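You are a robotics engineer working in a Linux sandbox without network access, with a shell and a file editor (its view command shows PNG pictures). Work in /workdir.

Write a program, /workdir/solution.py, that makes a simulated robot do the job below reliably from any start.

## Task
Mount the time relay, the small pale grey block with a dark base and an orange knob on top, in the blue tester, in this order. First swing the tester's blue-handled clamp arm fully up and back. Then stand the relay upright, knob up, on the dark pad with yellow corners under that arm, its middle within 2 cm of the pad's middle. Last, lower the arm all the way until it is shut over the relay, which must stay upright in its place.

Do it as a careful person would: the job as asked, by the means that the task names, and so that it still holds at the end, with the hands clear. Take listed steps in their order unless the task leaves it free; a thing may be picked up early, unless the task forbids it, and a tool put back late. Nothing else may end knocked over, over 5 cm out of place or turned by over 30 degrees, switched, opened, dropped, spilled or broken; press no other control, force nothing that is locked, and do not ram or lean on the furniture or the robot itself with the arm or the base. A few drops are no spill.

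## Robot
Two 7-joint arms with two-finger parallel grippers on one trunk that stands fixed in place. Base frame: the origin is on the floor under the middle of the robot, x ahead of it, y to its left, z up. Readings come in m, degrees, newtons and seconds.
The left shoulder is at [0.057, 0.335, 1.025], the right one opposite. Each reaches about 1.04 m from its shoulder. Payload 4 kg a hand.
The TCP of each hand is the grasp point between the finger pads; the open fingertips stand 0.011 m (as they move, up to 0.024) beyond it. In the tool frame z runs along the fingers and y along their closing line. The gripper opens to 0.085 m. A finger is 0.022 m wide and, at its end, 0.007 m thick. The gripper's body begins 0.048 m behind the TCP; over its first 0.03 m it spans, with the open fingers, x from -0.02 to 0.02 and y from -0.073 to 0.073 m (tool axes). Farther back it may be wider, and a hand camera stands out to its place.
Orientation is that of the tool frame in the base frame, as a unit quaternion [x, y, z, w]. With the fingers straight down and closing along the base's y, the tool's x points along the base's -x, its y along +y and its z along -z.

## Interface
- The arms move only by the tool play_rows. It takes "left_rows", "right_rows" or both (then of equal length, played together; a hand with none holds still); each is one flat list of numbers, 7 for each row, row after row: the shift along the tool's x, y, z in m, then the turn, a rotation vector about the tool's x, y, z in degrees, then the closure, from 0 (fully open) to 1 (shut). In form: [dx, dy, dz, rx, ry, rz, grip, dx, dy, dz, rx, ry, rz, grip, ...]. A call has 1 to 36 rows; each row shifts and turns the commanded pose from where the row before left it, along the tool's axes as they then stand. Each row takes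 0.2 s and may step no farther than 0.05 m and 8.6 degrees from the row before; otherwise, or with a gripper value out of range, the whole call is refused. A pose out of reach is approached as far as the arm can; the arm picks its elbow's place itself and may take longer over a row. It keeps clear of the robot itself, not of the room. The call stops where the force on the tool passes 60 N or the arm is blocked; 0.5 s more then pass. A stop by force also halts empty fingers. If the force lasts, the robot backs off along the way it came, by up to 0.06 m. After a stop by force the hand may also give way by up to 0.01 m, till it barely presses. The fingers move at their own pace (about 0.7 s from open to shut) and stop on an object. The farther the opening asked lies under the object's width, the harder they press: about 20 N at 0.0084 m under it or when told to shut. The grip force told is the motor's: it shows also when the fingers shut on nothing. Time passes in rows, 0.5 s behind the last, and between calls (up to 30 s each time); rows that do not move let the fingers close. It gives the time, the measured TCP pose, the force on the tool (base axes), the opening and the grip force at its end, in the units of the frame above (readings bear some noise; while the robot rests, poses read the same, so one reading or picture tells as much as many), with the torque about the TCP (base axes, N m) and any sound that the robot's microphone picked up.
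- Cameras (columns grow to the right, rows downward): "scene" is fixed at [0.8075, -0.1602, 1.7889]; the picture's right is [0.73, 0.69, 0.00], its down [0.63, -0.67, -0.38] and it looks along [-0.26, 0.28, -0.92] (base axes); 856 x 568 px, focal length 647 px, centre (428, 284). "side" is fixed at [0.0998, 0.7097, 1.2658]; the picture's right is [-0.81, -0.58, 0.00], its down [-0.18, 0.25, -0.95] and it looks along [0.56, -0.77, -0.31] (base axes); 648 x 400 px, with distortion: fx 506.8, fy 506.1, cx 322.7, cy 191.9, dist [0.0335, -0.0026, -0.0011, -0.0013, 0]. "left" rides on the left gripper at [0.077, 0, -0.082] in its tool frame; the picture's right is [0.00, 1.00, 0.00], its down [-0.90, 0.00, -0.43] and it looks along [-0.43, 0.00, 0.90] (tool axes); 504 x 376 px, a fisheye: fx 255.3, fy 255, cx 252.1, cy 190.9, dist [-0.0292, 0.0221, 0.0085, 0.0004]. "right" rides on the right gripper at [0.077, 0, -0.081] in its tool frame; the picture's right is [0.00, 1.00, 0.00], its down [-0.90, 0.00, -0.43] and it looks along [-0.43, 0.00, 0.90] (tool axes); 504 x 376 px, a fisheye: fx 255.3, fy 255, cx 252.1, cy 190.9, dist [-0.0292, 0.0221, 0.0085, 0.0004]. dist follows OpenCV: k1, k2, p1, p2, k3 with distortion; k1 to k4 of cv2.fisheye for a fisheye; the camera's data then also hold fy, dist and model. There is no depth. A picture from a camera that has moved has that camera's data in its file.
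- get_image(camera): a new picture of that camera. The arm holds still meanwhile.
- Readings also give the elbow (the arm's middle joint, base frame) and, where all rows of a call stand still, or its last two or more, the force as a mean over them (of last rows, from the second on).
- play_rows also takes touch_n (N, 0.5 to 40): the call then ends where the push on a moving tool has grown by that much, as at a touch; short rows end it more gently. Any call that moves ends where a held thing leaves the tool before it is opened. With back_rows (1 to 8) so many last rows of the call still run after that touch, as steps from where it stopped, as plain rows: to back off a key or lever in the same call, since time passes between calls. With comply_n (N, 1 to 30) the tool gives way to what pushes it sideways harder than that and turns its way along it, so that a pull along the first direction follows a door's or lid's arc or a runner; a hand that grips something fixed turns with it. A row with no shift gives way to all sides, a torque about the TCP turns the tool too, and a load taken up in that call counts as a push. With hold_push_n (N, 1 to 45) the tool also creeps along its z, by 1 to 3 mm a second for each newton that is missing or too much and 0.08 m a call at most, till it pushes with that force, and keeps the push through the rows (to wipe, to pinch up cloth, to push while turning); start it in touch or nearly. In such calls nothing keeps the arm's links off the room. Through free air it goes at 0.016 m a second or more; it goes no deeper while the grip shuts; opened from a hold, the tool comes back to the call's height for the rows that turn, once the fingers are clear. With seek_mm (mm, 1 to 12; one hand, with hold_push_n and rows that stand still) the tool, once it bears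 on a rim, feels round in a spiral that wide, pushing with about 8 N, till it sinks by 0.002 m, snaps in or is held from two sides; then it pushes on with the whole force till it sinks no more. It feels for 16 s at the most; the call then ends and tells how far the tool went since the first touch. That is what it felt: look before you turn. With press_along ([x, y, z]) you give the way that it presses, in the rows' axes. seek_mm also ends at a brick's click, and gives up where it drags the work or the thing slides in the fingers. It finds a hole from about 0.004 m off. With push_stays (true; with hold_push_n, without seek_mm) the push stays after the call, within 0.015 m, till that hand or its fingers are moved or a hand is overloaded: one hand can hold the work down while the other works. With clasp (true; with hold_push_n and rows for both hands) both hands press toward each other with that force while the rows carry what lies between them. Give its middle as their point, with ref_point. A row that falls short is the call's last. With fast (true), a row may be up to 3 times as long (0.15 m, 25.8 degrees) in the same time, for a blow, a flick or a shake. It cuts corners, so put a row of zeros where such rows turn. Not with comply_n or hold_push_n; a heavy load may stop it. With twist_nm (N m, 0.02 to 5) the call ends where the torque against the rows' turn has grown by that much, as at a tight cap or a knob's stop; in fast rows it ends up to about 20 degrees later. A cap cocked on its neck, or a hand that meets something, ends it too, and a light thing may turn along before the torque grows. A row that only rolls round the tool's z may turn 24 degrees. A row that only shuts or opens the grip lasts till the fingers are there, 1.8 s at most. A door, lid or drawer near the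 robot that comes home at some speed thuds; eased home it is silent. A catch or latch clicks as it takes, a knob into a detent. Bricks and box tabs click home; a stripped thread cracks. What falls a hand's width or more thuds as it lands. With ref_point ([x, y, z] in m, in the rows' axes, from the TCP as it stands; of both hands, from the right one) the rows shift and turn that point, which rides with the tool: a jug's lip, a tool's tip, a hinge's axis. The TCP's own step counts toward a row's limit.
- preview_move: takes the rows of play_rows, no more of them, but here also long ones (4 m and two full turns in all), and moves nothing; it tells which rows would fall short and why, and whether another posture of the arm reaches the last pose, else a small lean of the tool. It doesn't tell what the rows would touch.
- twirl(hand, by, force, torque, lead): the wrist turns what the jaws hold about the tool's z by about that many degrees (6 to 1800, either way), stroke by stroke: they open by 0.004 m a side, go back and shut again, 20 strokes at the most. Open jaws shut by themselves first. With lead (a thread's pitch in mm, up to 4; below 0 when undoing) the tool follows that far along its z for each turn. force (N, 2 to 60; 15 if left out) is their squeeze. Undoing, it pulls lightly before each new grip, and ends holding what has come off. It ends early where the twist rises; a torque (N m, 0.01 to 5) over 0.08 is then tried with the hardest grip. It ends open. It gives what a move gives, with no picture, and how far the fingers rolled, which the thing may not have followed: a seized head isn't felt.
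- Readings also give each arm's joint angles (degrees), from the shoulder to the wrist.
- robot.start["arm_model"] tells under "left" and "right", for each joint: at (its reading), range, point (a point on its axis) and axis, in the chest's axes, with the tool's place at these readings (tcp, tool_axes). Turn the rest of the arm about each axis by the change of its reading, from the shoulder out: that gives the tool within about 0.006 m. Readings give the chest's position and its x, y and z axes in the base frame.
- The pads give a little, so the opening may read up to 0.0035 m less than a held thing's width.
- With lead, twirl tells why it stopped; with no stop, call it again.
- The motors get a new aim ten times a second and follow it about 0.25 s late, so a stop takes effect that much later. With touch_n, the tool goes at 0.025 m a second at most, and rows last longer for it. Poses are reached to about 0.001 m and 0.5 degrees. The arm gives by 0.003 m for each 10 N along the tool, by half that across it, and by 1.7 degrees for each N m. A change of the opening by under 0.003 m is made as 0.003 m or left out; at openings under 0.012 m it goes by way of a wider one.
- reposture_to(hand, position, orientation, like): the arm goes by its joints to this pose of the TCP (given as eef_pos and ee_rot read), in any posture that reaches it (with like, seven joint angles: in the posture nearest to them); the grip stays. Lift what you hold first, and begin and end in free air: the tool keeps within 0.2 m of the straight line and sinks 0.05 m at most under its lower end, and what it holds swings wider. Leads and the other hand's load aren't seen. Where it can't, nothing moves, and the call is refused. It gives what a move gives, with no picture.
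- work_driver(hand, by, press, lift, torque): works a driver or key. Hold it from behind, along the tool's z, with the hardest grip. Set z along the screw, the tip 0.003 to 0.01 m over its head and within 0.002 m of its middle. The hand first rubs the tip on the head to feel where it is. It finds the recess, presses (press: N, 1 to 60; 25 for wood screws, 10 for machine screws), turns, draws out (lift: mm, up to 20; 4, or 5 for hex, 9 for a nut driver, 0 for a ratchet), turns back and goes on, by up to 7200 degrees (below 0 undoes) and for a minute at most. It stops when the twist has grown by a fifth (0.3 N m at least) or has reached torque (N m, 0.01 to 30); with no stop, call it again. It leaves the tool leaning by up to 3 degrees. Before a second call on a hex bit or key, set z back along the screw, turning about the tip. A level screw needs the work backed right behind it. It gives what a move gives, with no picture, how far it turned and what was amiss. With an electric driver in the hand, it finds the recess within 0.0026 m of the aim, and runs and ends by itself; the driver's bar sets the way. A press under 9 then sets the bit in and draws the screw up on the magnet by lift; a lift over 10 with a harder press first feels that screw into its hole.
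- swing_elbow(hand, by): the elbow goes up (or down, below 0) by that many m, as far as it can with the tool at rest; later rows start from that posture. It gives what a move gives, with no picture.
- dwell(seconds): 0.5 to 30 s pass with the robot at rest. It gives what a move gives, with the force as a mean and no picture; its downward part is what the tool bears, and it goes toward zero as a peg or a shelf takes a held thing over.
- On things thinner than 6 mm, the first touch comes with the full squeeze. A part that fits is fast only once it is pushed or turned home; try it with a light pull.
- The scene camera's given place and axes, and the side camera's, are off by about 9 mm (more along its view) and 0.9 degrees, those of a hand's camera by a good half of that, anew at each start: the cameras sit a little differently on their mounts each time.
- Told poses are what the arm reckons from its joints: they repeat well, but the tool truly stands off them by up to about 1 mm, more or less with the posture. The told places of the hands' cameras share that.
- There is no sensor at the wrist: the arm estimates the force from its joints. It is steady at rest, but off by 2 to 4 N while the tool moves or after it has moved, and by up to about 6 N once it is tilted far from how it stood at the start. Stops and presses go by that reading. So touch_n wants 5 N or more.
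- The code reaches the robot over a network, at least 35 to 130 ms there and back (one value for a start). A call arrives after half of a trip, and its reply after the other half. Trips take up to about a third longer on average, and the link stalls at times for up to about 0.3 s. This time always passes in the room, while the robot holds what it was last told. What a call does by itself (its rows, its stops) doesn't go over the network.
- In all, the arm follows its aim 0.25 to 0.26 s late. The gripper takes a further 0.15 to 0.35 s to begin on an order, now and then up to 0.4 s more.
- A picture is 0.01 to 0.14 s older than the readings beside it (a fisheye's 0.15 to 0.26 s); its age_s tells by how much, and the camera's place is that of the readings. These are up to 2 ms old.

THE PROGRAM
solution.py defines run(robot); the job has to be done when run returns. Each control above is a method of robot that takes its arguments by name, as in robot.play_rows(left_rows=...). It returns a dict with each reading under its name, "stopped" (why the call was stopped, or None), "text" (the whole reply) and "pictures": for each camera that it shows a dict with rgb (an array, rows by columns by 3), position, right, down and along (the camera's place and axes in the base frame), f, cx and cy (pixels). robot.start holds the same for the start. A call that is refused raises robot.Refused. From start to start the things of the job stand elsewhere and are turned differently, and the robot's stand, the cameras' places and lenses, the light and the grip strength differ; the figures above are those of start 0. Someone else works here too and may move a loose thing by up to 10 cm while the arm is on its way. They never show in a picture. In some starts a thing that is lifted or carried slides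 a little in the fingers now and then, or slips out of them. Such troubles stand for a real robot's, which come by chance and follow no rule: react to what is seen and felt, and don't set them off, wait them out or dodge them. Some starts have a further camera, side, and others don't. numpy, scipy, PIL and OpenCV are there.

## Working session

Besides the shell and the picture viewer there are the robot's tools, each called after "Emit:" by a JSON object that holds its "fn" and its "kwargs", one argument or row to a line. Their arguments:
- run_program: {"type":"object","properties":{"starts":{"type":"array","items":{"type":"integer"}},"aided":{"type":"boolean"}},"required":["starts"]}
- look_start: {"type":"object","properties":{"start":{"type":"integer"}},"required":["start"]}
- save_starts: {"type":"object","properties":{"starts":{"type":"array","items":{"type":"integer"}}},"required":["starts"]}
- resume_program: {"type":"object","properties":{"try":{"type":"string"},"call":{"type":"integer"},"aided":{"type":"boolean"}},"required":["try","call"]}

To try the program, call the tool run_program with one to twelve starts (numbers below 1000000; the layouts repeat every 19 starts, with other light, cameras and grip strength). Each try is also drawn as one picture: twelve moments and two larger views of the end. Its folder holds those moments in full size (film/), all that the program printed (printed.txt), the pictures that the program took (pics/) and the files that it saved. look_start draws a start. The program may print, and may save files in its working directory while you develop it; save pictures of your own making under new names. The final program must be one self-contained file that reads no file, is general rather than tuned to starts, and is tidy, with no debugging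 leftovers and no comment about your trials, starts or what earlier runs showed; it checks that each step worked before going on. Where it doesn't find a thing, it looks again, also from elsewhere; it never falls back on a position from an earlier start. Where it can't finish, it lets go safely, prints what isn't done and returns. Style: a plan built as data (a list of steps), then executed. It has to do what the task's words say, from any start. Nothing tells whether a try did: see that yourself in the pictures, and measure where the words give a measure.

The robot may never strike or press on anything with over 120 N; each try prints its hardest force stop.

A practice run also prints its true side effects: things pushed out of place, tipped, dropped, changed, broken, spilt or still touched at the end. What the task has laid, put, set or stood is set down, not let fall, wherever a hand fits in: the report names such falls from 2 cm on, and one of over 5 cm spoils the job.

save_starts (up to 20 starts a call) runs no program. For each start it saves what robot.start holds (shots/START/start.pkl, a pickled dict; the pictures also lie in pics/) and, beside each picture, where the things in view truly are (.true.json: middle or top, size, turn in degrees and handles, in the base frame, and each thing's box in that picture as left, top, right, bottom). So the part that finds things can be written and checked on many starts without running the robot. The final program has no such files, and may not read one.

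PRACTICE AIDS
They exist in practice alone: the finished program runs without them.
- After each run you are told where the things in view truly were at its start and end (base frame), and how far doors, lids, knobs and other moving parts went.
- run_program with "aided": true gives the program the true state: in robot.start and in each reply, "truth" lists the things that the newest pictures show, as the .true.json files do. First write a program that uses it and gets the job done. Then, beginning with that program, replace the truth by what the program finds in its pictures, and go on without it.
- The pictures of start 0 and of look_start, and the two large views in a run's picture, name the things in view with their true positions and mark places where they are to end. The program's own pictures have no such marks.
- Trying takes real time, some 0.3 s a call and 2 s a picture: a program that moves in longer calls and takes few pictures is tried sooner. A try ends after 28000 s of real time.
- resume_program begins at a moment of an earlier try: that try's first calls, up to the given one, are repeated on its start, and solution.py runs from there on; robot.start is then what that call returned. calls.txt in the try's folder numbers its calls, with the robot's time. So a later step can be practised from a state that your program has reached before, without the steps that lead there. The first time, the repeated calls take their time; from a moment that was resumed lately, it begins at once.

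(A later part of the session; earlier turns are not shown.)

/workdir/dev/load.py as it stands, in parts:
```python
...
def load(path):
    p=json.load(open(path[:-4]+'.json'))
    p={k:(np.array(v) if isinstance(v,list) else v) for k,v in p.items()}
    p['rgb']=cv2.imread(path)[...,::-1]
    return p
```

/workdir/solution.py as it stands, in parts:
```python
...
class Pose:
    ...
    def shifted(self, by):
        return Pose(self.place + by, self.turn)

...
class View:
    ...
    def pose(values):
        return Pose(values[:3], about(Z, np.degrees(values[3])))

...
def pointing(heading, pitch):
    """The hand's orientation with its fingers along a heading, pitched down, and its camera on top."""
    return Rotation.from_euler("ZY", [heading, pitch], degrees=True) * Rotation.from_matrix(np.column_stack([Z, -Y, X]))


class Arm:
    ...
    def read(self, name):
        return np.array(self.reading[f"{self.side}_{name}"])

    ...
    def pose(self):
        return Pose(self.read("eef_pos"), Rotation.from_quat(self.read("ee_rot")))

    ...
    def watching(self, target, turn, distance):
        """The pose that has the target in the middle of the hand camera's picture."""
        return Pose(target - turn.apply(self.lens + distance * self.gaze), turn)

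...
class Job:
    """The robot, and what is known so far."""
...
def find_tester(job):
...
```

Emit:
{"fn": "run_program", "kwargs": {
  "starts": [5306,17448,63011,120877,254090,333419,471262,590035,648813,777104,851620,999331]
}}

```text
start 5306: the program ran to its end; ended at 148 s after 96 calls; force stops 0; side effects: none; picture: runs/023_start5306/film.png
truly, at the start (base frame, m): timer tester clamp middle [0.838, -0.047, 0.876], turned to -0.0 degrees (shut 0.0, open 80.0); grey time relay middle [0.566, 0.008, 0.82], turned -95.0 degrees; timer tester pad top [0.8, -0.06, 0.802], turned -90.0 degrees; grey time relay delay dial middle [0.551, 0.01, 0.861], turned to 0.0 degrees (shut 0.0, open 150.0); red voltage regulator knob middle [0.58, 0.32, 0.889], turned to 0.0 degrees (shut 0.0, open 270.0); yellow cam switch knob middle [0.578, -0.243, 0.856], turned to 0.0 degrees (shut 0.0, open 150.0)
truly, at the end (base frame, m): timer tester clamp middle [0.838, -0.047, 0.877], turned to 0.0 degrees (shut 0.0, open 80.0); grey time relay middle [0.802, -0.06, 0.832], turned -90.0 degrees; timer tester pad top [0.8, -0.06, 0.802], turned -90.0 degrees; grey time relay delay dial middle [0.787, -0.06, 0.873], turned to 0.0 degrees (shut 0.0, open 150.0); yellow cam switch knob middle [0.578, -0.243, 0.856], turned to 0.0 degrees (shut 0.0, open 150.0); yellow cam switch middle [0.596, -0.242, 0.817], turned -86.0 degrees; red voltage regulator knob middle [0.58, 0.32, 0.889], turned to 0.0 degrees (shut 0.0, open 270.0); grey resistance box ones dial middle [0.576, 0.52, 0.856], turned to 0.0 degrees (shut 0.0, open 270.0); regulator tester clamp middle [0.869, 0.265, 0.995], turned to 80.0 degrees (shut 0.0, open 80.0); grey resistance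 box tens dial middle [0.579, 0.573, 0.856], turned to 210.0 degrees (shut 0.0, open 270.0); black cam switch knob middle [0.578, -0.381, 0.856], turned to 0.0 degrees (shut 0.0, open 150.0); grey resistance box hundreds dial middle [0.582, 0.627, 0.856], turned to 120.0 degrees (shut 0.0, open 270.0); black cam switch middle [0.596, -0.382, 0.817], turned -93.0 degrees; red voltage regulator middle [0.592, 0.321, 0.834], turned -86.0 degrees; grey resistance box thousands dial middle [0.584, 0.681, 0.856], turned to 0.0 degrees (shut 0.0, open 270.0); grey resistance box middle [0.59, 0.6, 0.822], turned -93.0 degrees
truly, parts that move: timer tester clamp turns from 0 (shut) to 80 (open) degrees: -0 at the start, -0 to 80 on the way, 0 at the end; grey time relay delay dial turns from 0 (shut) to 150 (open) degrees: 0 at the start, 0 to 0 on the way, 0 at the end; red voltage regulator knob turns from 0 (shut) to 270 (open) degrees: 0 at the start, 0 to 0 on the way, 0 at the end; yellow cam switch knob turns from 0 (shut) to 150 (open) degrees: 0 at the start, 0 to 0 on the way, 0 at the end; grey resistance box ones dial turns from 0 (shut) to 270 (open) degrees: 0 at the start, 0 to 0 on the way, 0 at the end; grey resistance box tens dial turns from 0 (shut) to 270 (open) degrees: 210 at the start, 210 to 210 on the way, 210 at the end; grey resistance box hundreds dial turns from 0 (shut) to 270 (open) degrees: 120 at the start, 120 to 120 on the way, 120 at the end; grey resistance box thousands dial turns from 0 (shut) to 270 (open) degrees: 0 at the start, 0 to 0 on the way, 0 at the end
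Could not carry the relay to the pad: stopped in row 9 (right hand): the held thing left the tool; the commanded pose is now the measured one
The relay stands on the pad and the clamp is shut.

start 17448: the program ran to its end; ended at 124 s after 78 calls; force stops 0; side effects: none; picture: runs/023_start17448/film.png
truly, at the start (base frame, m): timer tester clamp middle [0.888, 0.004, 0.876], turned to -0.0 degrees (shut 0.0, open 80.0); grey time relay middle [0.745, 0.171, 0.82], turned -95.0 degrees; timer tester pad top [0.85, -0.01, 0.802], turned -90.0 degrees; yellow cam switch knob middle [0.628, -0.171, 0.856], turned to 0.0 degrees (shut 0.0, open 150.0); black cam switch knob middle [0.628, -0.309, 0.856], turned to 0.0 degrees (shut 0.0, open 150.0); yellow cam switch middle [0.646, -0.17, 0.817], turned -86.0 degrees; black cam switch middle [0.646, -0.31, 0.817], turned -93.0 degrees
truly, at the end (base frame, m): timer tester clamp middle [0.888, 0.004, 0.877], turned to 0.0 degrees (shut 0.0, open 80.0); grey time relay middle [0.851, -0.01, 0.832], turned -90.0 degrees; timer tester pad top [0.85, -0.01, 0.802], turned -90.0 degrees; grey time relay delay dial middle [0.836, -0.01, 0.873], turned to 0.0 degrees (shut 0.0, open 150.0); yellow cam switch knob middle [0.628, -0.171, 0.856], turned to 0.0 degrees (shut 0.0, open 150.0); yellow cam switch middle [0.646, -0.17, 0.817], turned -86.0 degrees; black cam switch knob middle [0.628, -0.309, 0.856], turned to 0.0 degrees (shut 0.0, open 150.0); regulator tester clamp middle [0.919, 0.316, 0.995], turned to 80.0 degrees (shut 0.0, open 80.0); black cam switch middle [0.646, -0.31, 0.817], turned -93.0 degrees; red voltage regulator knob middle [0.63, 0.37, 0.889], turned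 to 0.0 degrees (shut 0.0, open 270.0)
truly, parts that move: timer tester clamp turns from 0 (shut) to 80 (open) degrees: -0 at the start, -0 to 80 on the way, 0 at the end; yellow cam switch knob turns from 0 (shut) to 150 (open) degrees: 0 at the start, 0 to 0 on the way, 0 at the end; black cam switch knob turns from 0 (shut) to 150 (open) degrees: 0 at the start, 0 to 0 on the way, 0 at the end; grey time relay delay dial turns from 0 (shut) to 150 (open) degrees: 0 at the start, 0 to 0 on the way, 0 at the end; regulator tester clamp turns from 0 (shut) to 80 (open) degrees: 80 at the start, 80 to 80 on the way, 80 at the end; red voltage regulator knob turns from 0 (shut) to 270 (open) degrees: 0 at the start, 0 to 0 on the way, 0 at the end; timer tester start button slides from 0 (shut) to 3 (open) mm: -0 at the start, -0 to -0 on the way, -0 at the end; timer tester power switch turns from 0 (shut) to 50 (open) degrees: -0 at the start, -0 to -0 on the way, -0 at the end
The relay stands on the pad and the clamp is shut.

start 63011: the program ran to its end; ended at 151 s after 102 calls; force stops 0; side effects: none; picture: runs/023_start63011/film.png
truly, at the start (base frame, m): timer tester clamp middle [0.838, 0.003, 0.876], turned to -0.0 degrees (shut 0.0, open 80.0); grey time relay middle [0.619, 0.098, 0.82], turned -95.0 degrees; timer tester pad top [0.8, -0.01, 0.802], turned -90.0 degrees; red voltage regulator knob middle [0.58, 0.37, 0.889], turned to 0.0 degrees (shut 0.0, open 270.0); grey time relay delay dial middle [0.604, 0.1, 0.861], turned to 0.0 degrees (shut 0.0, open 150.0); red voltage regulator middle [0.592, 0.371, 0.834], turned -86.0 degrees; yellow cam switch knob middle [0.578, -0.2, 0.856], turned to 0.0 degrees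 (shut 0.0, open 150.0)
truly, at the end (base frame, m): timer tester clamp middle [0.838, 0.003, 0.877], turned to 0.0 degrees (shut 0.0, open 80.0); grey time relay middle [0.801, -0.01, 0.832], turned -90.0 degrees; timer tester pad top [0.8, -0.01, 0.802], turned -90.0 degrees; grey time relay delay dial middle [0.786, -0.01, 0.873], turned to 0.0 degrees (shut 0.0, open 150.0); yellow cam switch knob middle [0.578, -0.2, 0.856], turned to 0.0 degrees (shut 0.0, open 150.0); yellow cam switch middle [0.596, -0.199, 0.817], turned -86.0 degrees; regulator tester clamp middle [0.869, 0.315, 0.995], turned to 80.0 degrees (shut 0.0, open 80.0); black cam switch knob middle [0.578, -0.338, 0.856], turned to 0.0 degrees (shut 0.0, open 150.0); black cam switch middle [0.596, -0.339, 0.817], turned -93.0 degrees; red voltage regulator knob middle [0.58, 0.37, 0.889], turned to 0.0 degrees (shut 0.0, open 270.0)
truly, parts that move: timer tester clamp turns from 0 (shut) to 80 (open) degrees: -0 at the start, -0 to 80 on the way, 0 at the end; red voltage regulator knob turns from 0 (shut) to 270 (open) degrees: 0 at the start, 0 to 0 on the way, 0 at the end; grey time relay delay dial turns from 0 (shut) to 150 (open) degrees: 0 at the start, 0 to 0 on the way, 0 at the end; yellow cam switch knob turns from 0 (shut) to 150 (open) degrees: 0 at the start, 0 to 0 on the way, 0 at the end; black cam switch knob turns from 0 (shut) to 150 (open) degrees: 0 at the start, 0 to 0 on the way, 0 at the end; regulator tester clamp turns from 0 (shut) to 80 (open) degrees: 80 at the start, 80 to 80 on the way, 80 at the end; timer tester start button slides from 0 (shut) to 3 (open) mm: -0 at the start, -0 to -0 on the way, -0 at the end; timer tester power switch turns from 0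 (shut) to 50 (open) degrees: -0 at the start, -0 to -0 on the way, -0 at the end
Could not carry the relay to the pad: stopped in row 5 (left hand): the held thing left the tool; the commanded pose is now the measured one
Could not grip the relay: the relay is no longer where it was
The relay stands on the pad and the clamp is shut.

start 120877: the program ran to its end; ended at 121 s after 78 calls; force stops 0; side effects: none; picture: runs/023_start120877/film.png
truly, at the start (base frame, m): timer tester clamp middle [0.888, 0.003, 0.876], turned to -0.0 degrees (shut 0.0, open 80.0); grey time relay middle [0.684, -0.098, 0.82], turned -95.0 degrees; timer tester pad top [0.85, -0.01, 0.802], turned -90.0 degrees; red voltage regulator knob middle [0.63, 0.37, 0.889], turned to 0.0 degrees (shut 0.0, open 270.0); red voltage regulator middle [0.642, 0.371, 0.834], turned -86.0 degrees
truly, at the end (base frame, m): timer tester clamp middle [0.888, 0.003, 0.877], turned to 0.0 degrees (shut 0.0, open 80.0); grey time relay middle [0.849, -0.01, 0.832], turned -91.0 degrees; timer tester pad top [0.85, -0.01, 0.802], turned -90.0 degrees; grey time relay delay dial middle [0.834, -0.01, 0.873], turned to 0.0 degrees (shut 0.0, open 150.0); yellow cam switch knob middle [0.628, -0.289, 0.856], turned to 0.0 degrees (shut 0.0, open 150.0); regulator tester clamp middle [0.919, 0.315, 0.995], turned to 80.0 degrees (shut 0.0, open 80.0); yellow cam switch middle [0.646, -0.288, 0.817], turned -86.0 degrees; black cam switch knob middle [0.628, -0.427, 0.856], turned to 0.0 degrees (shut 0.0, open 150.0); red voltage regulator knob middle [0.63, 0.37, 0.889], turned to 0.0 degrees (shut 0.0, open 270.0)
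truly, parts that move: timer tester clamp turns from 0 (shut) to 80 (open) degrees: -0 at the start, -0 to 80 on the way, 0 at the end; red voltage regulator knob turns from 0 (shut) to 270 (open) degrees: 0 at the start, 0 to 0 on the way, 0 at the end; black cam switch knob turns from 0 (shut) to 150 (open) degrees: 0 at the start, 0 to 0 on the way, 0 at the end; yellow cam switch knob turns from 0 (shut) to 150 (open) degrees: 0 at the start, 0 to 0 on the way, 0 at the end; grey time relay delay dial turns from 0 (shut) to 150 (open) degrees: 0 at the start, 0 to 0 on the way, 0 at the end; regulator tester clamp turns from 0 (shut) to 80 (open) degrees: 80 at the start, 80 to 80 on the way, 80 at the end; timer tester start button slides from 0 (shut) to 3 (open) mm: -0 at the start, -0 to -0 on the way, -0 at the end; timer tester power switch turns from 0 (shut) to 50 (open) degrees: -0 at the start, -0 to -0 on the way, -0 at the end
The relay stands on the pad and the clamp is shut.

start 254090: the program ran to its end; ended at 148 s after 96 calls; force stops 0; side effects: none; picture: runs/023_start254090/film.png
truly, at the start (base frame, m): timer tester clamp middle [0.938, 0.053, 0.876], turned to -0.0 degrees (shut 0.0, open 80.0); grey time relay middle [0.716, -0.044, 0.82], turned -95.0 degrees; timer tester pad top [0.9, 0.04, 0.802], turned -90.0 degrees
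truly, at the end (base frame, m): timer tester clamp middle [0.938, 0.053, 0.877], turned to 0.0 degrees (shut 0.0, open 80.0); grey time relay middle [0.901, 0.04, 0.832], turned -90.0 degrees; timer tester pad top [0.9, 0.04, 0.802], turned -90.0 degrees; grey time relay delay dial middle [0.886, 0.04, 0.873], turned to 0.0 degrees (shut 0.0, open 150.0); regulator tester clamp middle [0.969, 0.365, 0.995], turned to 80.0 degrees (shut 0.0, open 80.0); yellow cam switch knob middle [0.729, -0.281, 0.856], turned to 0.0 degrees (shut 0.0, open 150.0); yellow cam switch middle [0.747, -0.28, 0.817], turned -86.0 degrees; red voltage regulator knob middle [0.68, 0.42, 0.889], turned to 0.0 degrees (shut 0.0, open 270.0)
truly, parts that move: timer tester clamp turns from 0 (shut) to 80 (open) degrees: -0 at the start, -0 to 80 on the way, 0 at the end; grey time relay delay dial turns from 0 (shut) to 150 (open) degrees: 0 at the start, 0 to 0 on the way, 0 at the end; regulator tester clamp turns from 0 (shut) to 80 (open) degrees: 80 at the start, 80 to 80 on the way, 80 at the end; red voltage regulator knob turns from 0 (shut) to 270 (open) degrees: 0 at the start, 0 to 0 on the way, 0 at the end; yellow cam switch knob turns from 0 (shut) to 150 (open) degrees: 0 at the start, 0 to 0 on the way, 0 at the end; timer tester start button slides from 0 (shut) to 3 (open) mm: -0 at the start, -0 to -0 on the way, -0 at the end; timer tester power switch turns from 0 (shut) to 50 (open) degrees: -0 at the start, -0 to -0 on the way, -0 at the end; regulator tester power switch turns from 0 (shut) to 50 (open) degrees: -0 at the start, -0 to -0 on the way, -0 at the end
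Could not carry the relay to the pad: stopped in row 10 (left hand): the held thing left the tool; the commanded pose is now the measured one
The relay stands on the pad and the clamp is shut.

start 333419: the program ran to its end; ended at 128 s after 80 calls; force stops 0; side effects: none; picture: runs/023_start333419/film.png
truly, at the start (base frame, m): timer tester clamp middle [0.838, 0.003, 0.876], turned to -0.0 degrees (shut 0.0, open 80.0); grey time relay middle [0.619, 0.098, 0.82], turned -95.0 degrees; timer tester pad top [0.8, -0.01, 0.802], turned -90.0 degrees; red voltage regulator knob middle [0.58, 0.37, 0.889], turned to 0.0 degrees (shut 0.0, open 270.0); grey time relay delay dial middle [0.604, 0.1, 0.861], turned to 0.0 degrees (shut 0.0, open 150.0); red voltage regulator middle [0.592, 0.371, 0.834], turned -86.0 degrees; yellow cam switch knob middle [0.578, -0.2, 0.856], turned to 0.0 degrees (shut 0.0, open 150.0); yellow cam switch middle [0.596, -0.199, 0.817], turned -86.0 degrees; black cam switch knob middle [0.578, -0.338, 0.856], turned to 0.0 degrees (shut 0.0, open 150.0)
truly, at the end (base frame, m): timer tester clamp middle [0.838, 0.003, 0.877], turned to 0.0 degrees (shut 0.0, open 80.0); grey time relay middle [0.801, -0.009, 0.832], turned -90.0 degrees; timer tester pad top [0.8, -0.01, 0.802], turned -90.0 degrees; grey time relay delay dial middle [0.786, -0.009, 0.873], turned to 0.0 degrees (shut 0.0, open 150.0); yellow cam switch knob middle [0.578, -0.2, 0.856], turned to 0.0 degrees (shut 0.0, open 150.0); yellow cam switch middle [0.596, -0.199, 0.817], turned -86.0 degrees; red voltage regulator knob middle [0.58, 0.37, 0.889], turned to 0.0 degrees (shut 0.0, open 270.0); regulator tester clamp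 middle [0.869, 0.315, 0.995], turned to 80.0 degrees (shut 0.0, open 80.0); grey resistance box ones dial middle [0.576, 0.57, 0.856], turned to 0.0 degrees (shut 0.0, open 270.0); black cam switch knob middle [0.578, -0.338, 0.856], turned to 0.0 degrees (shut 0.0, open 150.0); grey resistance box tens dial middle [0.579, 0.623, 0.856], turned to 210.0 degrees (shut 0.0, open 270.0); red voltage regulator middle [0.592, 0.371, 0.834], turned -86.0 degrees; black cam switch middle [0.596, -0.339, 0.817], turned -93.0 degrees; grey resistance box hundreds dial middle [0.582, 0.677, 0.856], turned to 120.0 degrees (shut 0.0, open 270.0)
truly, parts that move: timer tester clamp turns from 0 (shut) to 80 (open) degrees: -0 at the start, -0 to 80 on the way, 0 at the end; red voltage regulator knob turns from 0 (shut) to 270 (open) degrees: 0 at the start, 0 to 0 on the way, 0 at the end; grey time relay delay dial turns from 0 (shut) to 150 (open) degrees: 0 at the start, 0 to 0 on the way, 0 at the end; yellow cam switch knob turns from 0 (shut) to 150 (open) degrees: 0 at the start, 0 to 0 on the way, 0 at the end; black cam switch knob turns from 0 (shut) to 150 (open) degrees: 0 at the start, 0 to 0 on the way, 0 at the end; grey resistance box ones dial turns from 0 (shut) to 270 (open) degrees: 0 at the start, 0 to 0 on the way, 0 at the end; grey resistance box tens dial turns from 0 (shut) to 270 (open) degrees: 210 at the start, 210 to 210 on the way, 210 at the end; grey resistance box hundreds dial turns from 0 (shut) to 270 (open) degrees: 120 at the start, 120 to 120 on the way, 120 at the end
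Could not measure the tester: it found no way there; nothing moved
The relay stands on the pad and the clamp is shut.

start 471262: the program ran to its end; ended at 117 s after 78 calls; force stops 0; side effects: none; picture: runs/023_start471262/film.png
truly, at the start (base frame, m): timer tester clamp middle [0.838, -0.047, 0.876], turned to -0.0 degrees (shut 0.0, open 80.0); grey time relay middle [0.566, 0.008, 0.82], turned -95.0 degrees; timer tester pad top [0.8, -0.06, 0.802], turned -90.0 degrees; yellow cam switch knob middle [0.578, -0.243, 0.856], turned to 0.0 degrees (shut 0.0, open 150.0); black cam switch knob middle [0.578, -0.381, 0.856], turned to 0.0 degrees (shut 0.0, open 150.0); yellow cam switch middle [0.596, -0.242, 0.817], turned -86.0 degrees; grey time relay delay dial middle [0.551, 0.01, 0.861], turned to 0.0 degrees (shut 0.0, open 150.0); black cam switch middle [0.596, -0.382, 0.817], turned -93.0 degrees; red voltage regulator knob middle [0.58, 0.32, 0.889], turned to 0.0 degrees (shut 0.0, open 270.0)
truly, at the end (base frame, m): timer tester clamp middle [0.838, -0.047, 0.877], turned to 0.0 degrees (shut 0.0, open 80.0); grey time relay middle [0.8, -0.06, 0.832], turned -90.0 degrees; timer tester pad top [0.8, -0.06, 0.802], turned -90.0 degrees; grey time relay delay dial middle [0.785, -0.061, 0.873], turned to 0.0 degrees (shut 0.0, open 150.0); yellow cam switch knob middle [0.578, -0.243, 0.856], turned to 0.0 degrees (shut 0.0, open 150.0); yellow cam switch middle [0.596, -0.242, 0.817], turned -86.0 degrees; red voltage regulator knob middle [0.58, 0.32, 0.889], turned to 0.0 degrees (shut 0.0, open 270.0); grey resistance box ones dial middle [0.576, 0.52, 0.856], turned to 0.0 degrees (shut 0.0, open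 270.0); regulator tester clamp middle [0.869, 0.265, 0.995], turned to 80.0 degrees (shut 0.0, open 80.0); grey resistance box tens dial middle [0.579, 0.573, 0.856], turned to 210.0 degrees (shut 0.0, open 270.0); black cam switch knob middle [0.578, -0.381, 0.856], turned to 0.0 degrees (shut 0.0, open 150.0); grey resistance box hundreds dial middle [0.582, 0.627, 0.856], turned to 120.0 degrees (shut 0.0, open 270.0); black cam switch middle [0.596, -0.382, 0.817], turned -93.0 degrees; red voltage regulator middle [0.592, 0.321, 0.834], turned -86.0 degrees; grey resistance box thousands dial middle [0.584, 0.681, 0.856], turned to 0.0 degrees (shut 0.0, open 270.0); grey resistance box middle [0.59, 0.6, 0.822], turned -93.0 degrees
truly, parts that move: timer tester clamp turns from 0 (shut) to 80 (open) degrees: -0 at the start, -0 to 80 on the way, 0 at the end; yellow cam switch knob turns from 0 (shut) to 150 (open) degrees: 0 at the start, 0 to 0 on the way, 0 at the end; black cam switch knob turns from 0 (shut) to 150 (open) degrees: 0 at the start, 0 to 0 on the way, 0 at the end; grey time relay delay dial turns from 0 (shut) to 150 (open) degrees: 0 at the start, 0 to 0 on the way, 0 at the end; red voltage regulator knob turns from 0 (shut) to 270 (open) degrees: 0 at the start, 0 to 0 on the way, 0 at the end; grey resistance box ones dial turns from 0 (shut) to 270 (open) degrees: 0 at the start, 0 to 0 on the way, 0 at the end; grey resistance box tens dial turns from 0 (shut) to 270 (open) degrees: 210 at the start, 210 to 210 on the way, 210 at the end; grey resistance box hundreds dial turns from 0 (shut) to 270 (open) degrees: 120 at the start, 120 to 120 on the way, 120 at the end
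The relay stands on the pad and the clamp is shut.

start 590035: the program ran to its end; ended at 128 s after 78 calls; force stops 0; side effects: none; picture: runs/023_start590035/film.png
truly, at the start (base frame, m): timer tester clamp middle [0.938, 0.003, 0.876], turned to -0.0 degrees (shut 0.0, open 80.0); grey time relay middle [0.784, 0.184, 0.82], turned -95.0 degrees; timer tester pad top [0.9, -0.01, 0.802], turned -90.0 degrees; red voltage regulator knob middle [0.68, 0.37, 0.889], turned to 0.0 degrees (shut 0.0, open 270.0); red voltage regulator middle [0.692, 0.371, 0.834], turned -86.0 degrees
truly, at the end (base frame, m): timer tester clamp middle [0.938, 0.003, 0.877], turned to 0.0 degrees (shut 0.0, open 80.0); grey time relay middle [0.901, -0.011, 0.832], turned -90.0 degrees; timer tester pad top [0.9, -0.01, 0.802], turned -90.0 degrees; grey time relay delay dial middle [0.886, -0.011, 0.873], turned to 0.0 degrees (shut 0.0, open 150.0); regulator tester clamp middle [0.969, 0.315, 0.995], turned to 80.0 degrees (shut 0.0, open 80.0); yellow cam switch knob middle [0.721, -0.331, 0.856], turned to 0.0 degrees (shut 0.0, open 150.0); yellow cam switch middle [0.739, -0.33, 0.817], turned -86.0 degrees; red voltage regulator knob middle [0.68, 0.37, 0.889], turned to 0.0 degrees (shut 0.0, open 270.0)
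truly, parts that move: timer tester clamp turns from 0 (shut) to 80 (open) degrees: -0 at the start, -0 to 80 on the way, 0 at the end; red voltage regulator knob turns from 0 (shut) to 270 (open) degrees: 0 at the start, 0 to 0 on the way, 0 at the end; grey time relay delay dial turns from 0 (shut) to 150 (open) degrees: 0 at the start, 0 to 0 on the way, 0 at the end; regulator tester clamp turns from 0 (shut) to 80 (open) degrees: 80 at the start, 80 to 80 on the way, 80 at the end; yellow cam switch knob turns from 0 (shut) to 150 (open) degrees: 0 at the start, 0 to 0 on the way, 0 at the end; timer tester start button slides from 0 (shut) to 3 (open) mm: -0 at the start, -0 to -0 on the way, -0 at the end; timer tester power switch turns from 0 (shut) to 50 (open) degrees: -0 at the start, -0 to -0 on the way, -0 at the end; regulator tester power switch turns from 0 (shut) to 50 (open) degrees: -0 at the start, -0 to -0 on the way, -0 at the end
The relay stands on the pad and the clamp is shut.

start 648813: the program ran to its end; ended at 122 s after 77 calls; force stops 0; side effects: none; picture: runs/023_start648813/film.png
truly, at the start (base frame, m): timer tester clamp middle [0.938, -0.047, 0.876], turned to -0.0 degrees (shut 0.0, open 80.0); grey time relay middle [0.784, 0.157, 0.82], turned -95.0 degrees; timer tester pad top [0.9, -0.06, 0.802], turned -90.0 degrees; red voltage regulator knob middle [0.68, 0.32, 0.889], turned to 0.0 degrees (shut 0.0, open 270.0); yellow cam switch knob middle [0.629, -0.381, 0.856], turned to 0.0 degrees (shut 0.0, open 150.0); red voltage regulator middle [0.692, 0.321, 0.834], turned -86.0 degrees; yellow cam switch middle [0.647, -0.38, 0.817], turned -86.0 degrees; grey time relay delay dial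 middle [0.769, 0.159, 0.861], turned to 0.0 degrees (shut 0.0, open 150.0)
truly, at the end (base frame, m): timer tester clamp middle [0.938, -0.047, 0.877], turned to 0.0 degrees (shut 0.0, open 80.0); grey time relay middle [0.904, -0.06, 0.832], turned -90.0 degrees; timer tester pad top [0.9, -0.06, 0.802], turned -90.0 degrees; grey time relay delay dial middle [0.889, -0.06, 0.873], turned to 0.0 degrees (shut 0.0, open 150.0); regulator tester clamp middle [0.969, 0.265, 0.995], turned to 80.0 degrees (shut 0.0, open 80.0); yellow cam switch knob middle [0.629, -0.381, 0.856], turned to 0.0 degrees (shut 0.0, open 150.0); yellow cam switch middle [0.647, -0.38, 0.817], turned -86.0 degrees; red voltage regulator knob middle [0.68, 0.32, 0.889], turned to 0.0 degrees (shut 0.0, open 270.0); grey resistance box ones dial middle [0.676, 0.519, 0.856], turned to 0.0 degrees (shut 0.0, open 270.0)
truly, parts that move: timer tester clamp turns from 0 (shut) to 80 (open) degrees: -0 at the start, -0 to 80 on the way, 0 at the end; red voltage regulator knob turns from 0 (shut) to 270 (open) degrees: 0 at the start, 0 to 0 on the way, 0 at the end; yellow cam switch knob turns from 0 (shut) to 150 (open) degrees: 0 at the start, 0 to 0 on the way, 0 at the end; grey time relay delay dial turns from 0 (shut) to 150 (open) degrees: 0 at the start, 0 to 0 on the way, 0 at the end; grey resistance box ones dial turns from 0 (shut) to 270 (open) degrees: 0 at the start, 0 to 0 on the way, 0 at the end; regulator tester clamp turns from 0 (shut) to 80 (open) degrees: 80 at the start, 80 to 80 on the way, 80 at the end; timer tester start button slides from 0 (shut) to 3 (open) mm: -0 at the start, -0 to -0 on the way, -0 at the end; timer tester power switch turns from 0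 (shut) to 50 (open) degrees: -0 at the start, -0 to -0 on the way, -0 at the end
The relay stands on the pad and the clamp is shut.

start 777104: the program ran to its end; ended at 145 s after 97 calls; force stops 0; side effects: none; picture: runs/023_start777104/film.png
truly, at the start (base frame, m): timer tester clamp middle [0.838, -0.047, 0.876], turned to -0.0 degrees (shut 0.0, open 80.0); grey time relay middle [0.604, -0.106, 0.82], turned -95.0 degrees; timer tester pad top [0.8, -0.06, 0.802], turned -90.0 degrees; yellow cam switch knob middle [0.578, -0.287, 0.856], turned to 0.0 degrees (shut 0.0, open 150.0); grey time relay delay dial middle [0.589, -0.104, 0.861], turned to 0.0 degrees (shut 0.0, open 150.0); yellow cam switch middle [0.596, -0.286, 0.817], turned -86.0 degrees; black cam switch knob middle [0.578, -0.425, 0.856], turned to 0.0 degrees (shut 0.0, open 150.0); black cam switch middle [0.596, -0.426, 0.817], turned -93.0 degrees; red voltage regulator knob middle [0.58, 0.32, 0.889], turned to 0.0 degrees (shut 0.0, open 270.0)
truly, at the end (base frame, m): timer tester clamp middle [0.838, -0.047, 0.877], turned to 0.1 degrees (shut 0.0, open 80.0); grey time relay middle [0.801, -0.06, 0.832], turned -90.0 degrees; timer tester pad top [0.8, -0.06, 0.802], turned -90.0 degrees; grey time relay delay dial middle [0.786, -0.06, 0.873], turned to 0.0 degrees (shut 0.0, open 150.0); yellow cam switch knob middle [0.578, -0.287, 0.856], turned to 0.0 degrees (shut 0.0, open 150.0); yellow cam switch middle [0.596, -0.286, 0.817], turned -86.0 degrees; red voltage regulator knob middle [0.58, 0.32, 0.889], turned to 0.0 degrees (shut 0.0, open 270.0); regulator tester clamp middle [0.869, 0.265, 0.995], turned to 80.0 degrees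 (shut 0.0, open 80.0); grey resistance box ones dial middle [0.576, 0.52, 0.856], turned to 0.0 degrees (shut 0.0, open 270.0); grey resistance box tens dial middle [0.579, 0.573, 0.856], turned to 210.0 degrees (shut 0.0, open 270.0); grey resistance box hundreds dial middle [0.582, 0.627, 0.856], turned to 120.0 degrees (shut 0.0, open 270.0); red voltage regulator middle [0.592, 0.321, 0.834], turned -86.0 degrees; black cam switch knob middle [0.578, -0.425, 0.856], turned to 0.0 degrees (shut 0.0, open 150.0); grey resistance box thousands dial middle [0.584, 0.681, 0.856], turned to 0.0 degrees (shut 0.0, open 270.0); grey resistance box middle [0.59, 0.6, 0.822], turned -93.0 degrees
truly, parts that move: timer tester clamp turns from 0 (shut) to 80 (open) degrees: -0 at the start, -0 to 80 on the way, 0.1 at the end; yellow cam switch knob turns from 0 (shut) to 150 (open) degrees: 0 at the start, 0 to 0 on the way, 0 at the end; grey time relay delay dial turns from 0 (shut) to 150 (open) degrees: 0 at the start, 0 to 0 on the way, 0 at the end; black cam switch knob turns from 0 (shut) to 150 (open) degrees: 0 at the start, 0 to 0 on the way, 0 at the end; red voltage regulator knob turns from 0 (shut) to 270 (open) degrees: 0 at the start, 0 to 0 on the way, 0 at the end; grey resistance box ones dial turns from 0 (shut) to 270 (open) degrees: 0 at the start, 0 to 0 on the way, 0 at the end; grey resistance box tens dial turns from 0 (shut) to 270 (open) degrees: 210 at the start, 210 to 210 on the way, 210 at the end; grey resistance box hundreds dial turns from 0 (shut) to 270 (open) degrees: 120 at the start, 120 to 120 on the way, 120 at the end
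Could not carry the relay to the pad: stopped in row 13 (right hand): the held thing left the tool; the commanded pose is now the measured one
The relay stands on the pad and the clamp is shut.

start 851620: the program ran to its end; ended at 134 s after 81 calls; force stops 0; side effects: none; picture: runs/023_start851620/film.png
truly, at the start (base frame, m): timer tester clamp middle [0.888, 0.003, 0.876], turned to -0.0 degrees (shut 0.0, open 80.0); grey time relay middle [0.735, 0.189, 0.82], turned -95.0 degrees; timer tester pad top [0.85, -0.01, 0.802], turned -90.0 degrees; yellow cam switch knob middle [0.628, -0.157, 0.856], turned to 0.0 degrees (shut 0.0, open 150.0); black cam switch knob middle [0.628, -0.295, 0.856], turned to 0.0 degrees (shut 0.0, open 150.0); yellow cam switch middle [0.646, -0.156, 0.817], turned -86.0 degrees; black cam switch middle [0.646, -0.296, 0.817], turned -93.0 degrees
truly, at the end (base frame, m): timer tester clamp middle [0.888, 0.003, 0.877], turned to 0.0 degrees (shut 0.0, open 80.0); grey time relay middle [0.852, -0.009, 0.832], turned -90.0 degrees; timer tester pad top [0.85, -0.01, 0.802], turned -90.0 degrees; grey time relay delay dial middle [0.837, -0.009, 0.873], turned to 0.0 degrees (shut 0.0, open 150.0); yellow cam switch knob middle [0.628, -0.157, 0.856], turned to 0.0 degrees (shut 0.0, open 150.0); yellow cam switch middle [0.646, -0.156, 0.817], turned -86.0 degrees; black cam switch knob middle [0.628, -0.295, 0.856], turned to 0.0 degrees (shut 0.0, open 150.0); regulator tester clamp middle [0.919, 0.315, 0.995], turned to 80.0 degrees (shut 0.0, open 80.0); black cam switch middle [0.646, -0.296, 0.817], turned -93.0 degrees; red voltage regulator knob middle [0.63, 0.37, 0.889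], turned to 0.0 degrees (shut 0.0, open 270.0)
truly, parts that move: timer tester clamp turns from 0 (shut) to 80 (open) degrees: -0 at the start, -0 to 80 on the way, 0 at the end; yellow cam switch knob turns from 0 (shut) to 150 (open) degrees: 0 at the start, 0 to 0 on the way, 0 at the end; black cam switch knob turns from 0 (shut) to 150 (open) degrees: 0 at the start, 0 to 0 on the way, 0 at the end; grey time relay delay dial turns from 0 (shut) to 150 (open) degrees: 0 at the start, 0 to 0 on the way, 0 at the end; regulator tester clamp turns from 0 (shut) to 80 (open) degrees: 80 at the start, 80 to 80 on the way, 80 at the end; red voltage regulator knob turns from 0 (shut) to 270 (open) degrees: 0 at the start, 0 to 0 on the way, 0 at the end; timer tester start button slides from 0 (shut) to 3 (open) mm: -0 at the start, -0 to -0 on the way, -0 at the end; timer tester power switch turns from 0 (shut) to 50 (open) degrees: -0 at the start, -0 to -0 on the way, -0 at the end
The relay stands on the pad and the clamp is shut.

start 999331: the program ran to its end; ended at 116 s after 78 calls; force stops 0; side effects: none; picture: runs/023_start999331/film.png
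truly, at the start (base frame, m): timer tester clamp middle [0.838, 0.003, 0.876], turned to -0.0 degrees (shut 0.0, open 80.0); grey time relay middle [0.619, 0.098, 0.82], turned -95.0 degrees; timer tester pad top [0.8, -0.01, 0.802], turned -90.0 degrees; yellow cam switch knob middle [0.578, -0.2, 0.856], turned to 0.0 degrees (shut 0.0, open 150.0); grey time relay delay dial middle [0.604, 0.1, 0.861], turned to 0.0 degrees (shut 0.0, open 150.0); red voltage regulator knob middle [0.58, 0.37, 0.889], turned to 0.0 degrees (shut 0.0, open 270.0); black cam switch knob middle [0.578, -0.338, 0.856], turned to 0.0 degrees (shut 0.0, open 150.0); yellow cam switch middle [0.596, -0.199, 0.817], turned -86.0 degrees; red voltage regulator middle [0.592, 0.371, 0.834], turned -86.0 degrees; black cam switch middle [0.596, -0.339, 0.817], turned -93.0 degrees
truly, at the end (base frame, m): timer tester clamp middle [0.838, 0.003, 0.877], turned to 0.0 degrees (shut 0.0, open 80.0); grey time relay middle [0.801, -0.009, 0.832], turned -90.0 degrees; timer tester pad top [0.8, -0.01, 0.802], turned -90.0 degrees; grey time relay delay dial middle [0.786, -0.009, 0.873], turned to 0.0 degrees (shut 0.0, open 150.0); yellow cam switch knob middle [0.578, -0.2, 0.856], turned to 0.0 degrees (shut 0.0, open 150.0); yellow cam switch middle [0.596, -0.199, 0.817], turned -86.0 degrees; regulator tester clamp middle [0.869, 0.315, 0.995], turned to 80.0 degrees (shut 0.0, open 80.0); black cam switch knob middle [0.578, -0.338, 0.856], turned to 0.0 degrees (shut 0.0, open 150.0); black cam switch middle [0.596, -0.339, 0.817], turned -93.0 degrees; red voltage regulator knob middle [0.58, 0.37, 0.889], turned to 0.0 degrees (shut 0.0, open 270.0)
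truly, parts that move: timer tester clamp turns from 0 (shut) to 80 (open) degrees: -0 at the start, -0 to 80 on the way, 0 at the end; yellow cam switch knob turns from 0 (shut) to 150 (open) degrees: 0 at the start, 0 to 0 on the way, 0 at the end; grey time relay delay dial turns from 0 (shut) to 150 (open) degrees: 0 at the start, 0 to 0 on the way, 0 at the end; red voltage regulator knob turns from 0 (shut) to 270 (open) degrees: 0 at the start, 0 to 0 on the way, 0 at the end; black cam switch knob turns from 0 (shut) to 150 (open) degrees: 0 at the start, 0 to 0 on the way, 0 at the end; regulator tester clamp turns from 0 (shut) to 80 (open) degrees: 80 at the start, 80 to 80 on the way, 80 at the end; timer tester start button slides from 0 (shut) to 3 (open) mm: -0 at the start, -0 to -0 on the way, -0 at the end; timer tester power switch turns from 0 (shut) to 50 (open) degrees: -0 at the start, -0 to -0 on the way, -0 at the end
The relay stands on the pad and the clamp is shut.
```

```bash
cd /workdir && ls runs/023_start333419; head -14 runs/023_start333419/calls.txt | cut -c1-420; echo; head -8 runs/023_start999331/calls.txt | cut -c1-420; echo; grep -l "no way there" runs/*/printed.txt
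```

```text
calls.txt
film
film.png
pics
printed.txt
solution.py
1 3.3 s play_rows
2 5.1 s play_rows
3 13.1 s reposture_to
4 14.3 s dwell
5 14.4 s get_image
6 16.6 s play_rows
7 17.7 s dwell
8 18.0 s get_image
9 21.0 s play_rows
10 22.1 s dwell
11 22.2 s get_image
12 25.8 s play_rows
13 26.9 s dwell
14 27.1 s get_image

1 2.8 s play_rows
2 10.6 s reposture_to
3 11.6 s dwell
4 11.7 s get_image
5 13.3 s play_rows
6 14.4 s dwell
7 14.4 s get_image
8 16.6 s play_rows

runs/023_start333419/printed.txt
```

View /workdir/runs/023_start333419/film.png

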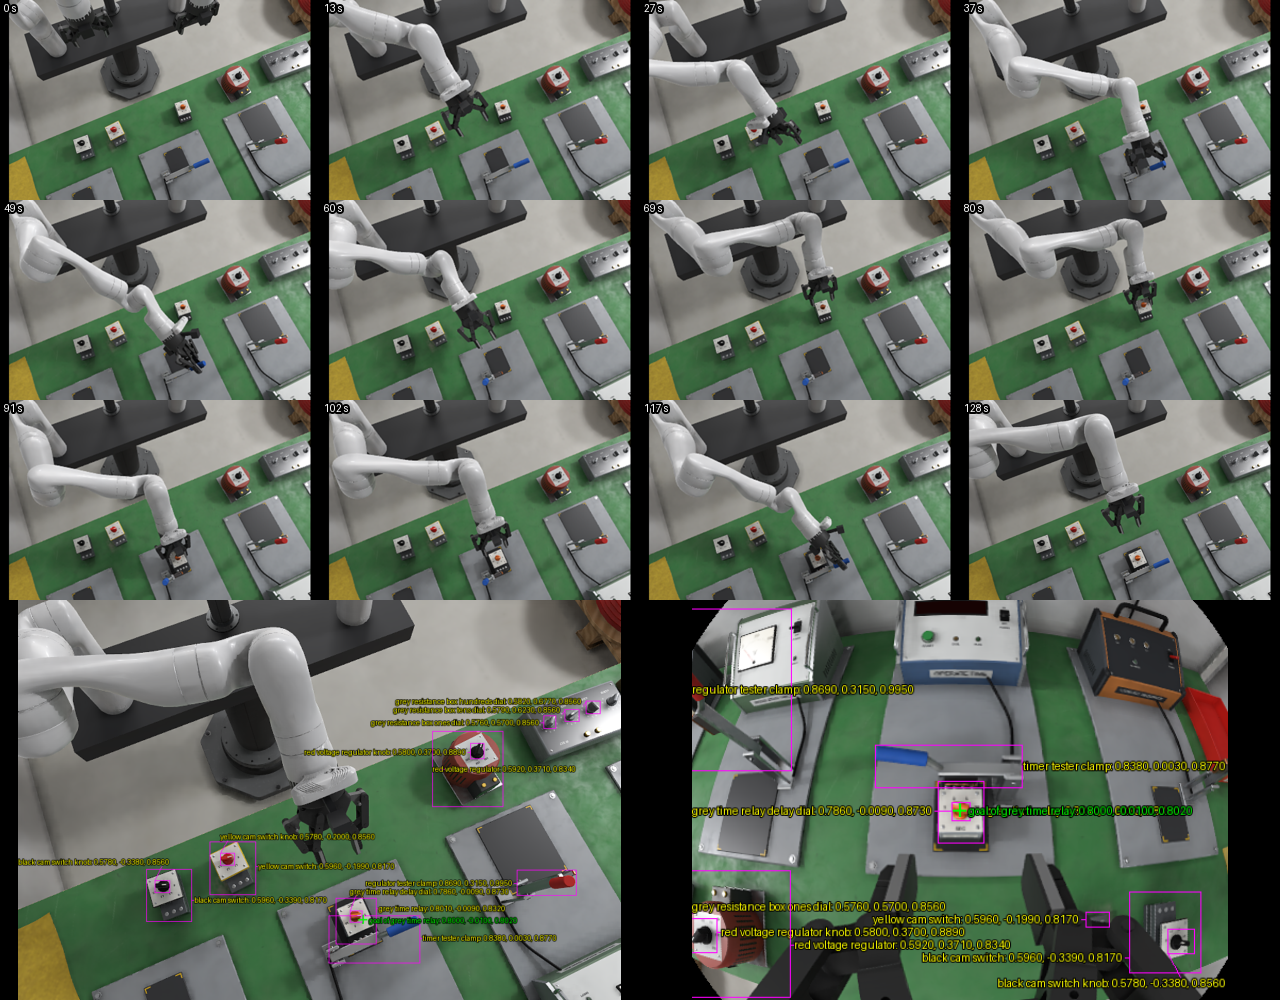

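Emit:
{"fn": "save_starts", "kwargs": {
  "starts": [333419]
}}

```text
shots/333419: start.pkl, pics/000_scene.true.json, pics/000_right.true.json, pics/000_left.true.json, pics/000_side.true.json
```

```bash
cd /workdir && python - <<'E'
import pickle, numpy as np, types, glob, json
import solution as S
np.set_printoptions(precision=3, suppress=True)
st=pickle.load(open('shots/333419/start.pkl','rb'))
r=types.SimpleNamespace(start=st)
job=S.Job(r)
S.find_tester(job)
print('tester',job.tester.place,job.tester.yaw,'arm',job.arm.side)
print('cam',st['pictures']['scene']['position'],st['pictures']['scene']['along'])
for a in (job.arm,job.idle):
    print(a.side,a.pose.place,a.pose.turn.as_quat(),a.read('joint angles'),a.shoulder)
arm=job.arm
turn=job.tester.turn*S.pointing(-10*arm.outward,35)
print('target',arm.watching(job.tester.place,turn,0.34).shifted(0.08*S.Z).place)
print()
for f in sorted(glob.glob('shots/*/start.pkl'), key=lambda f:int(f.split('/')[1]))[:60:3]:
    s=pickle.load(open(f,'rb'))
    print(f.split('/')[1], np.array(s['left_eef_pos']), np.array(s['left_joint angles']).round(), np.array(s['right_eef_pos']), np.array(s['right_joint angles']).round())
E
```

```text
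tester [ 0.804 -0.031  0.794] 0.0 arm right
cam [ 0.787 -0.103  1.788] [-0.249  0.106 -0.963]
right [ 0.353 -0.13   1.165] [0.001 1.    0.001 0.   ] [ 34.2   5.6   0.2  78.8  -0.1  95.6 145.9] [ 0.063 -0.334  1.025]
left [0.416 0.195 1.125] [ 0.     1.    -0.001  0.   ] [-17.5  14.5 -50.4  80.8  11.   89.8 148. ] [0.058 0.335 1.025]
target [ 0.662 -0.056  1.06 ]

0 [0.393 0.24  1.151] [-33.   9. -56.  82.   7.  93. 157.] [ 0.368 -0.076  1.198] [ 33.  13.  -8.  64.   2. 103. 139.]
3 [0.338 0.165 1.202] [ 29.   2.  -2.  76.   0. 102. 150.] [ 0.413 -0.202  1.125] [-27.  17. -63.  82.  15.  91. 144.]
6 [0.353 0.131 1.192] [ 31.   6.  -4.  73.   0. 101. 146.] [ 0.362 -0.104  1.186] [ 36.   9.  -1.  71.   0. 100. 143.]
9 [0.341 0.157 1.183] [ 28.   3.  -4.  78.   0.  99. 148.] [ 0.339 -0.164  1.173] [ 18.   2. -13.  81.   0.  97. 149.]
12 [0.351 0.133 1.162] [ 30.   5.  -4.  80.   0.  95. 146.] [ 0.416 -0.196  1.152] [-14.  14. -46.  76.  10.  95. 150.]
15 [0.434 0.152 1.124] [ -4.  18. -42.  75.  12.  91. 143.] [ 0.408 -0.211  1.124] [-30.  16. -65.  83.  15.  90. 146.]
18 [0.419 0.19  1.125] [-11.  13. -42.  80.   9.  90. 150.] [ 0.414 -0.2    1.124] [-24.  16. -60.  81.  14.  90. 145.]
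21 [0.412 0.204 1.154] [  5.   9. -18.  77.   3.  94. 158.] [ 0.34  -0.159  1.217] [ 32.   3.   1.  72.  -0. 105. 149.]
24 [0.355 0.125 1.172] [ 31.   6.  -4.  76.   0.  97. 145.] [ 0.344 -0.152  1.214] [ 31.   4.  -1.  71.   0. 105. 148.]
27 [0.353 0.13  1.197] [ 34.   6.  -0.  72.   0. 102. 146.] [ 0.426 -0.172  1.124] [ -5.  15. -39.  78.  10.  90. 147.]
30 [0.36  0.108 1.155] [ 32.   8.  -5.  77.   1.  94. 143.] [ 0.333 -0.176  1.22 ] [ 30.   1.   1.  73.   0. 106. 151.]
33 [0.42  0.186 1.124] [-12.  14. -44.  80.  10.  90. 148.] [ 0.355 -0.123  1.183] [ 34.   7.  -1.  74.   0.  99. 145.]
36 [0.413 0.203 1.124] [  9.   9. -13.  83.   2.  89. 158.] [ 0.359 -0.112  1.163] [ 36.   8.   0.  77.   0.  96. 144.]
```

```bash
cd /workdir && cmp solution.py runs/023_start999331/solution.py && cmp solution.py runs/021_start400/solution.py && echo same; for p in "left the tool\|slipped out" "no longer where" "no way there" "Not done" "clamp is shut"; do echo "$p: tries $(grep -l "$p" runs/02[123]_*/printed.txt | wc -l), events $(cat runs/02[123]_*/printed.txt | grep -c "$p")"; done
```

```text
same
left the tool\|slipped out: tries 11, events 13
no longer where: tries 7, events 7
no way there: tries 1, events 1
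Not done: tries 0, events 0
clamp is shut: tries 36, events 36
```

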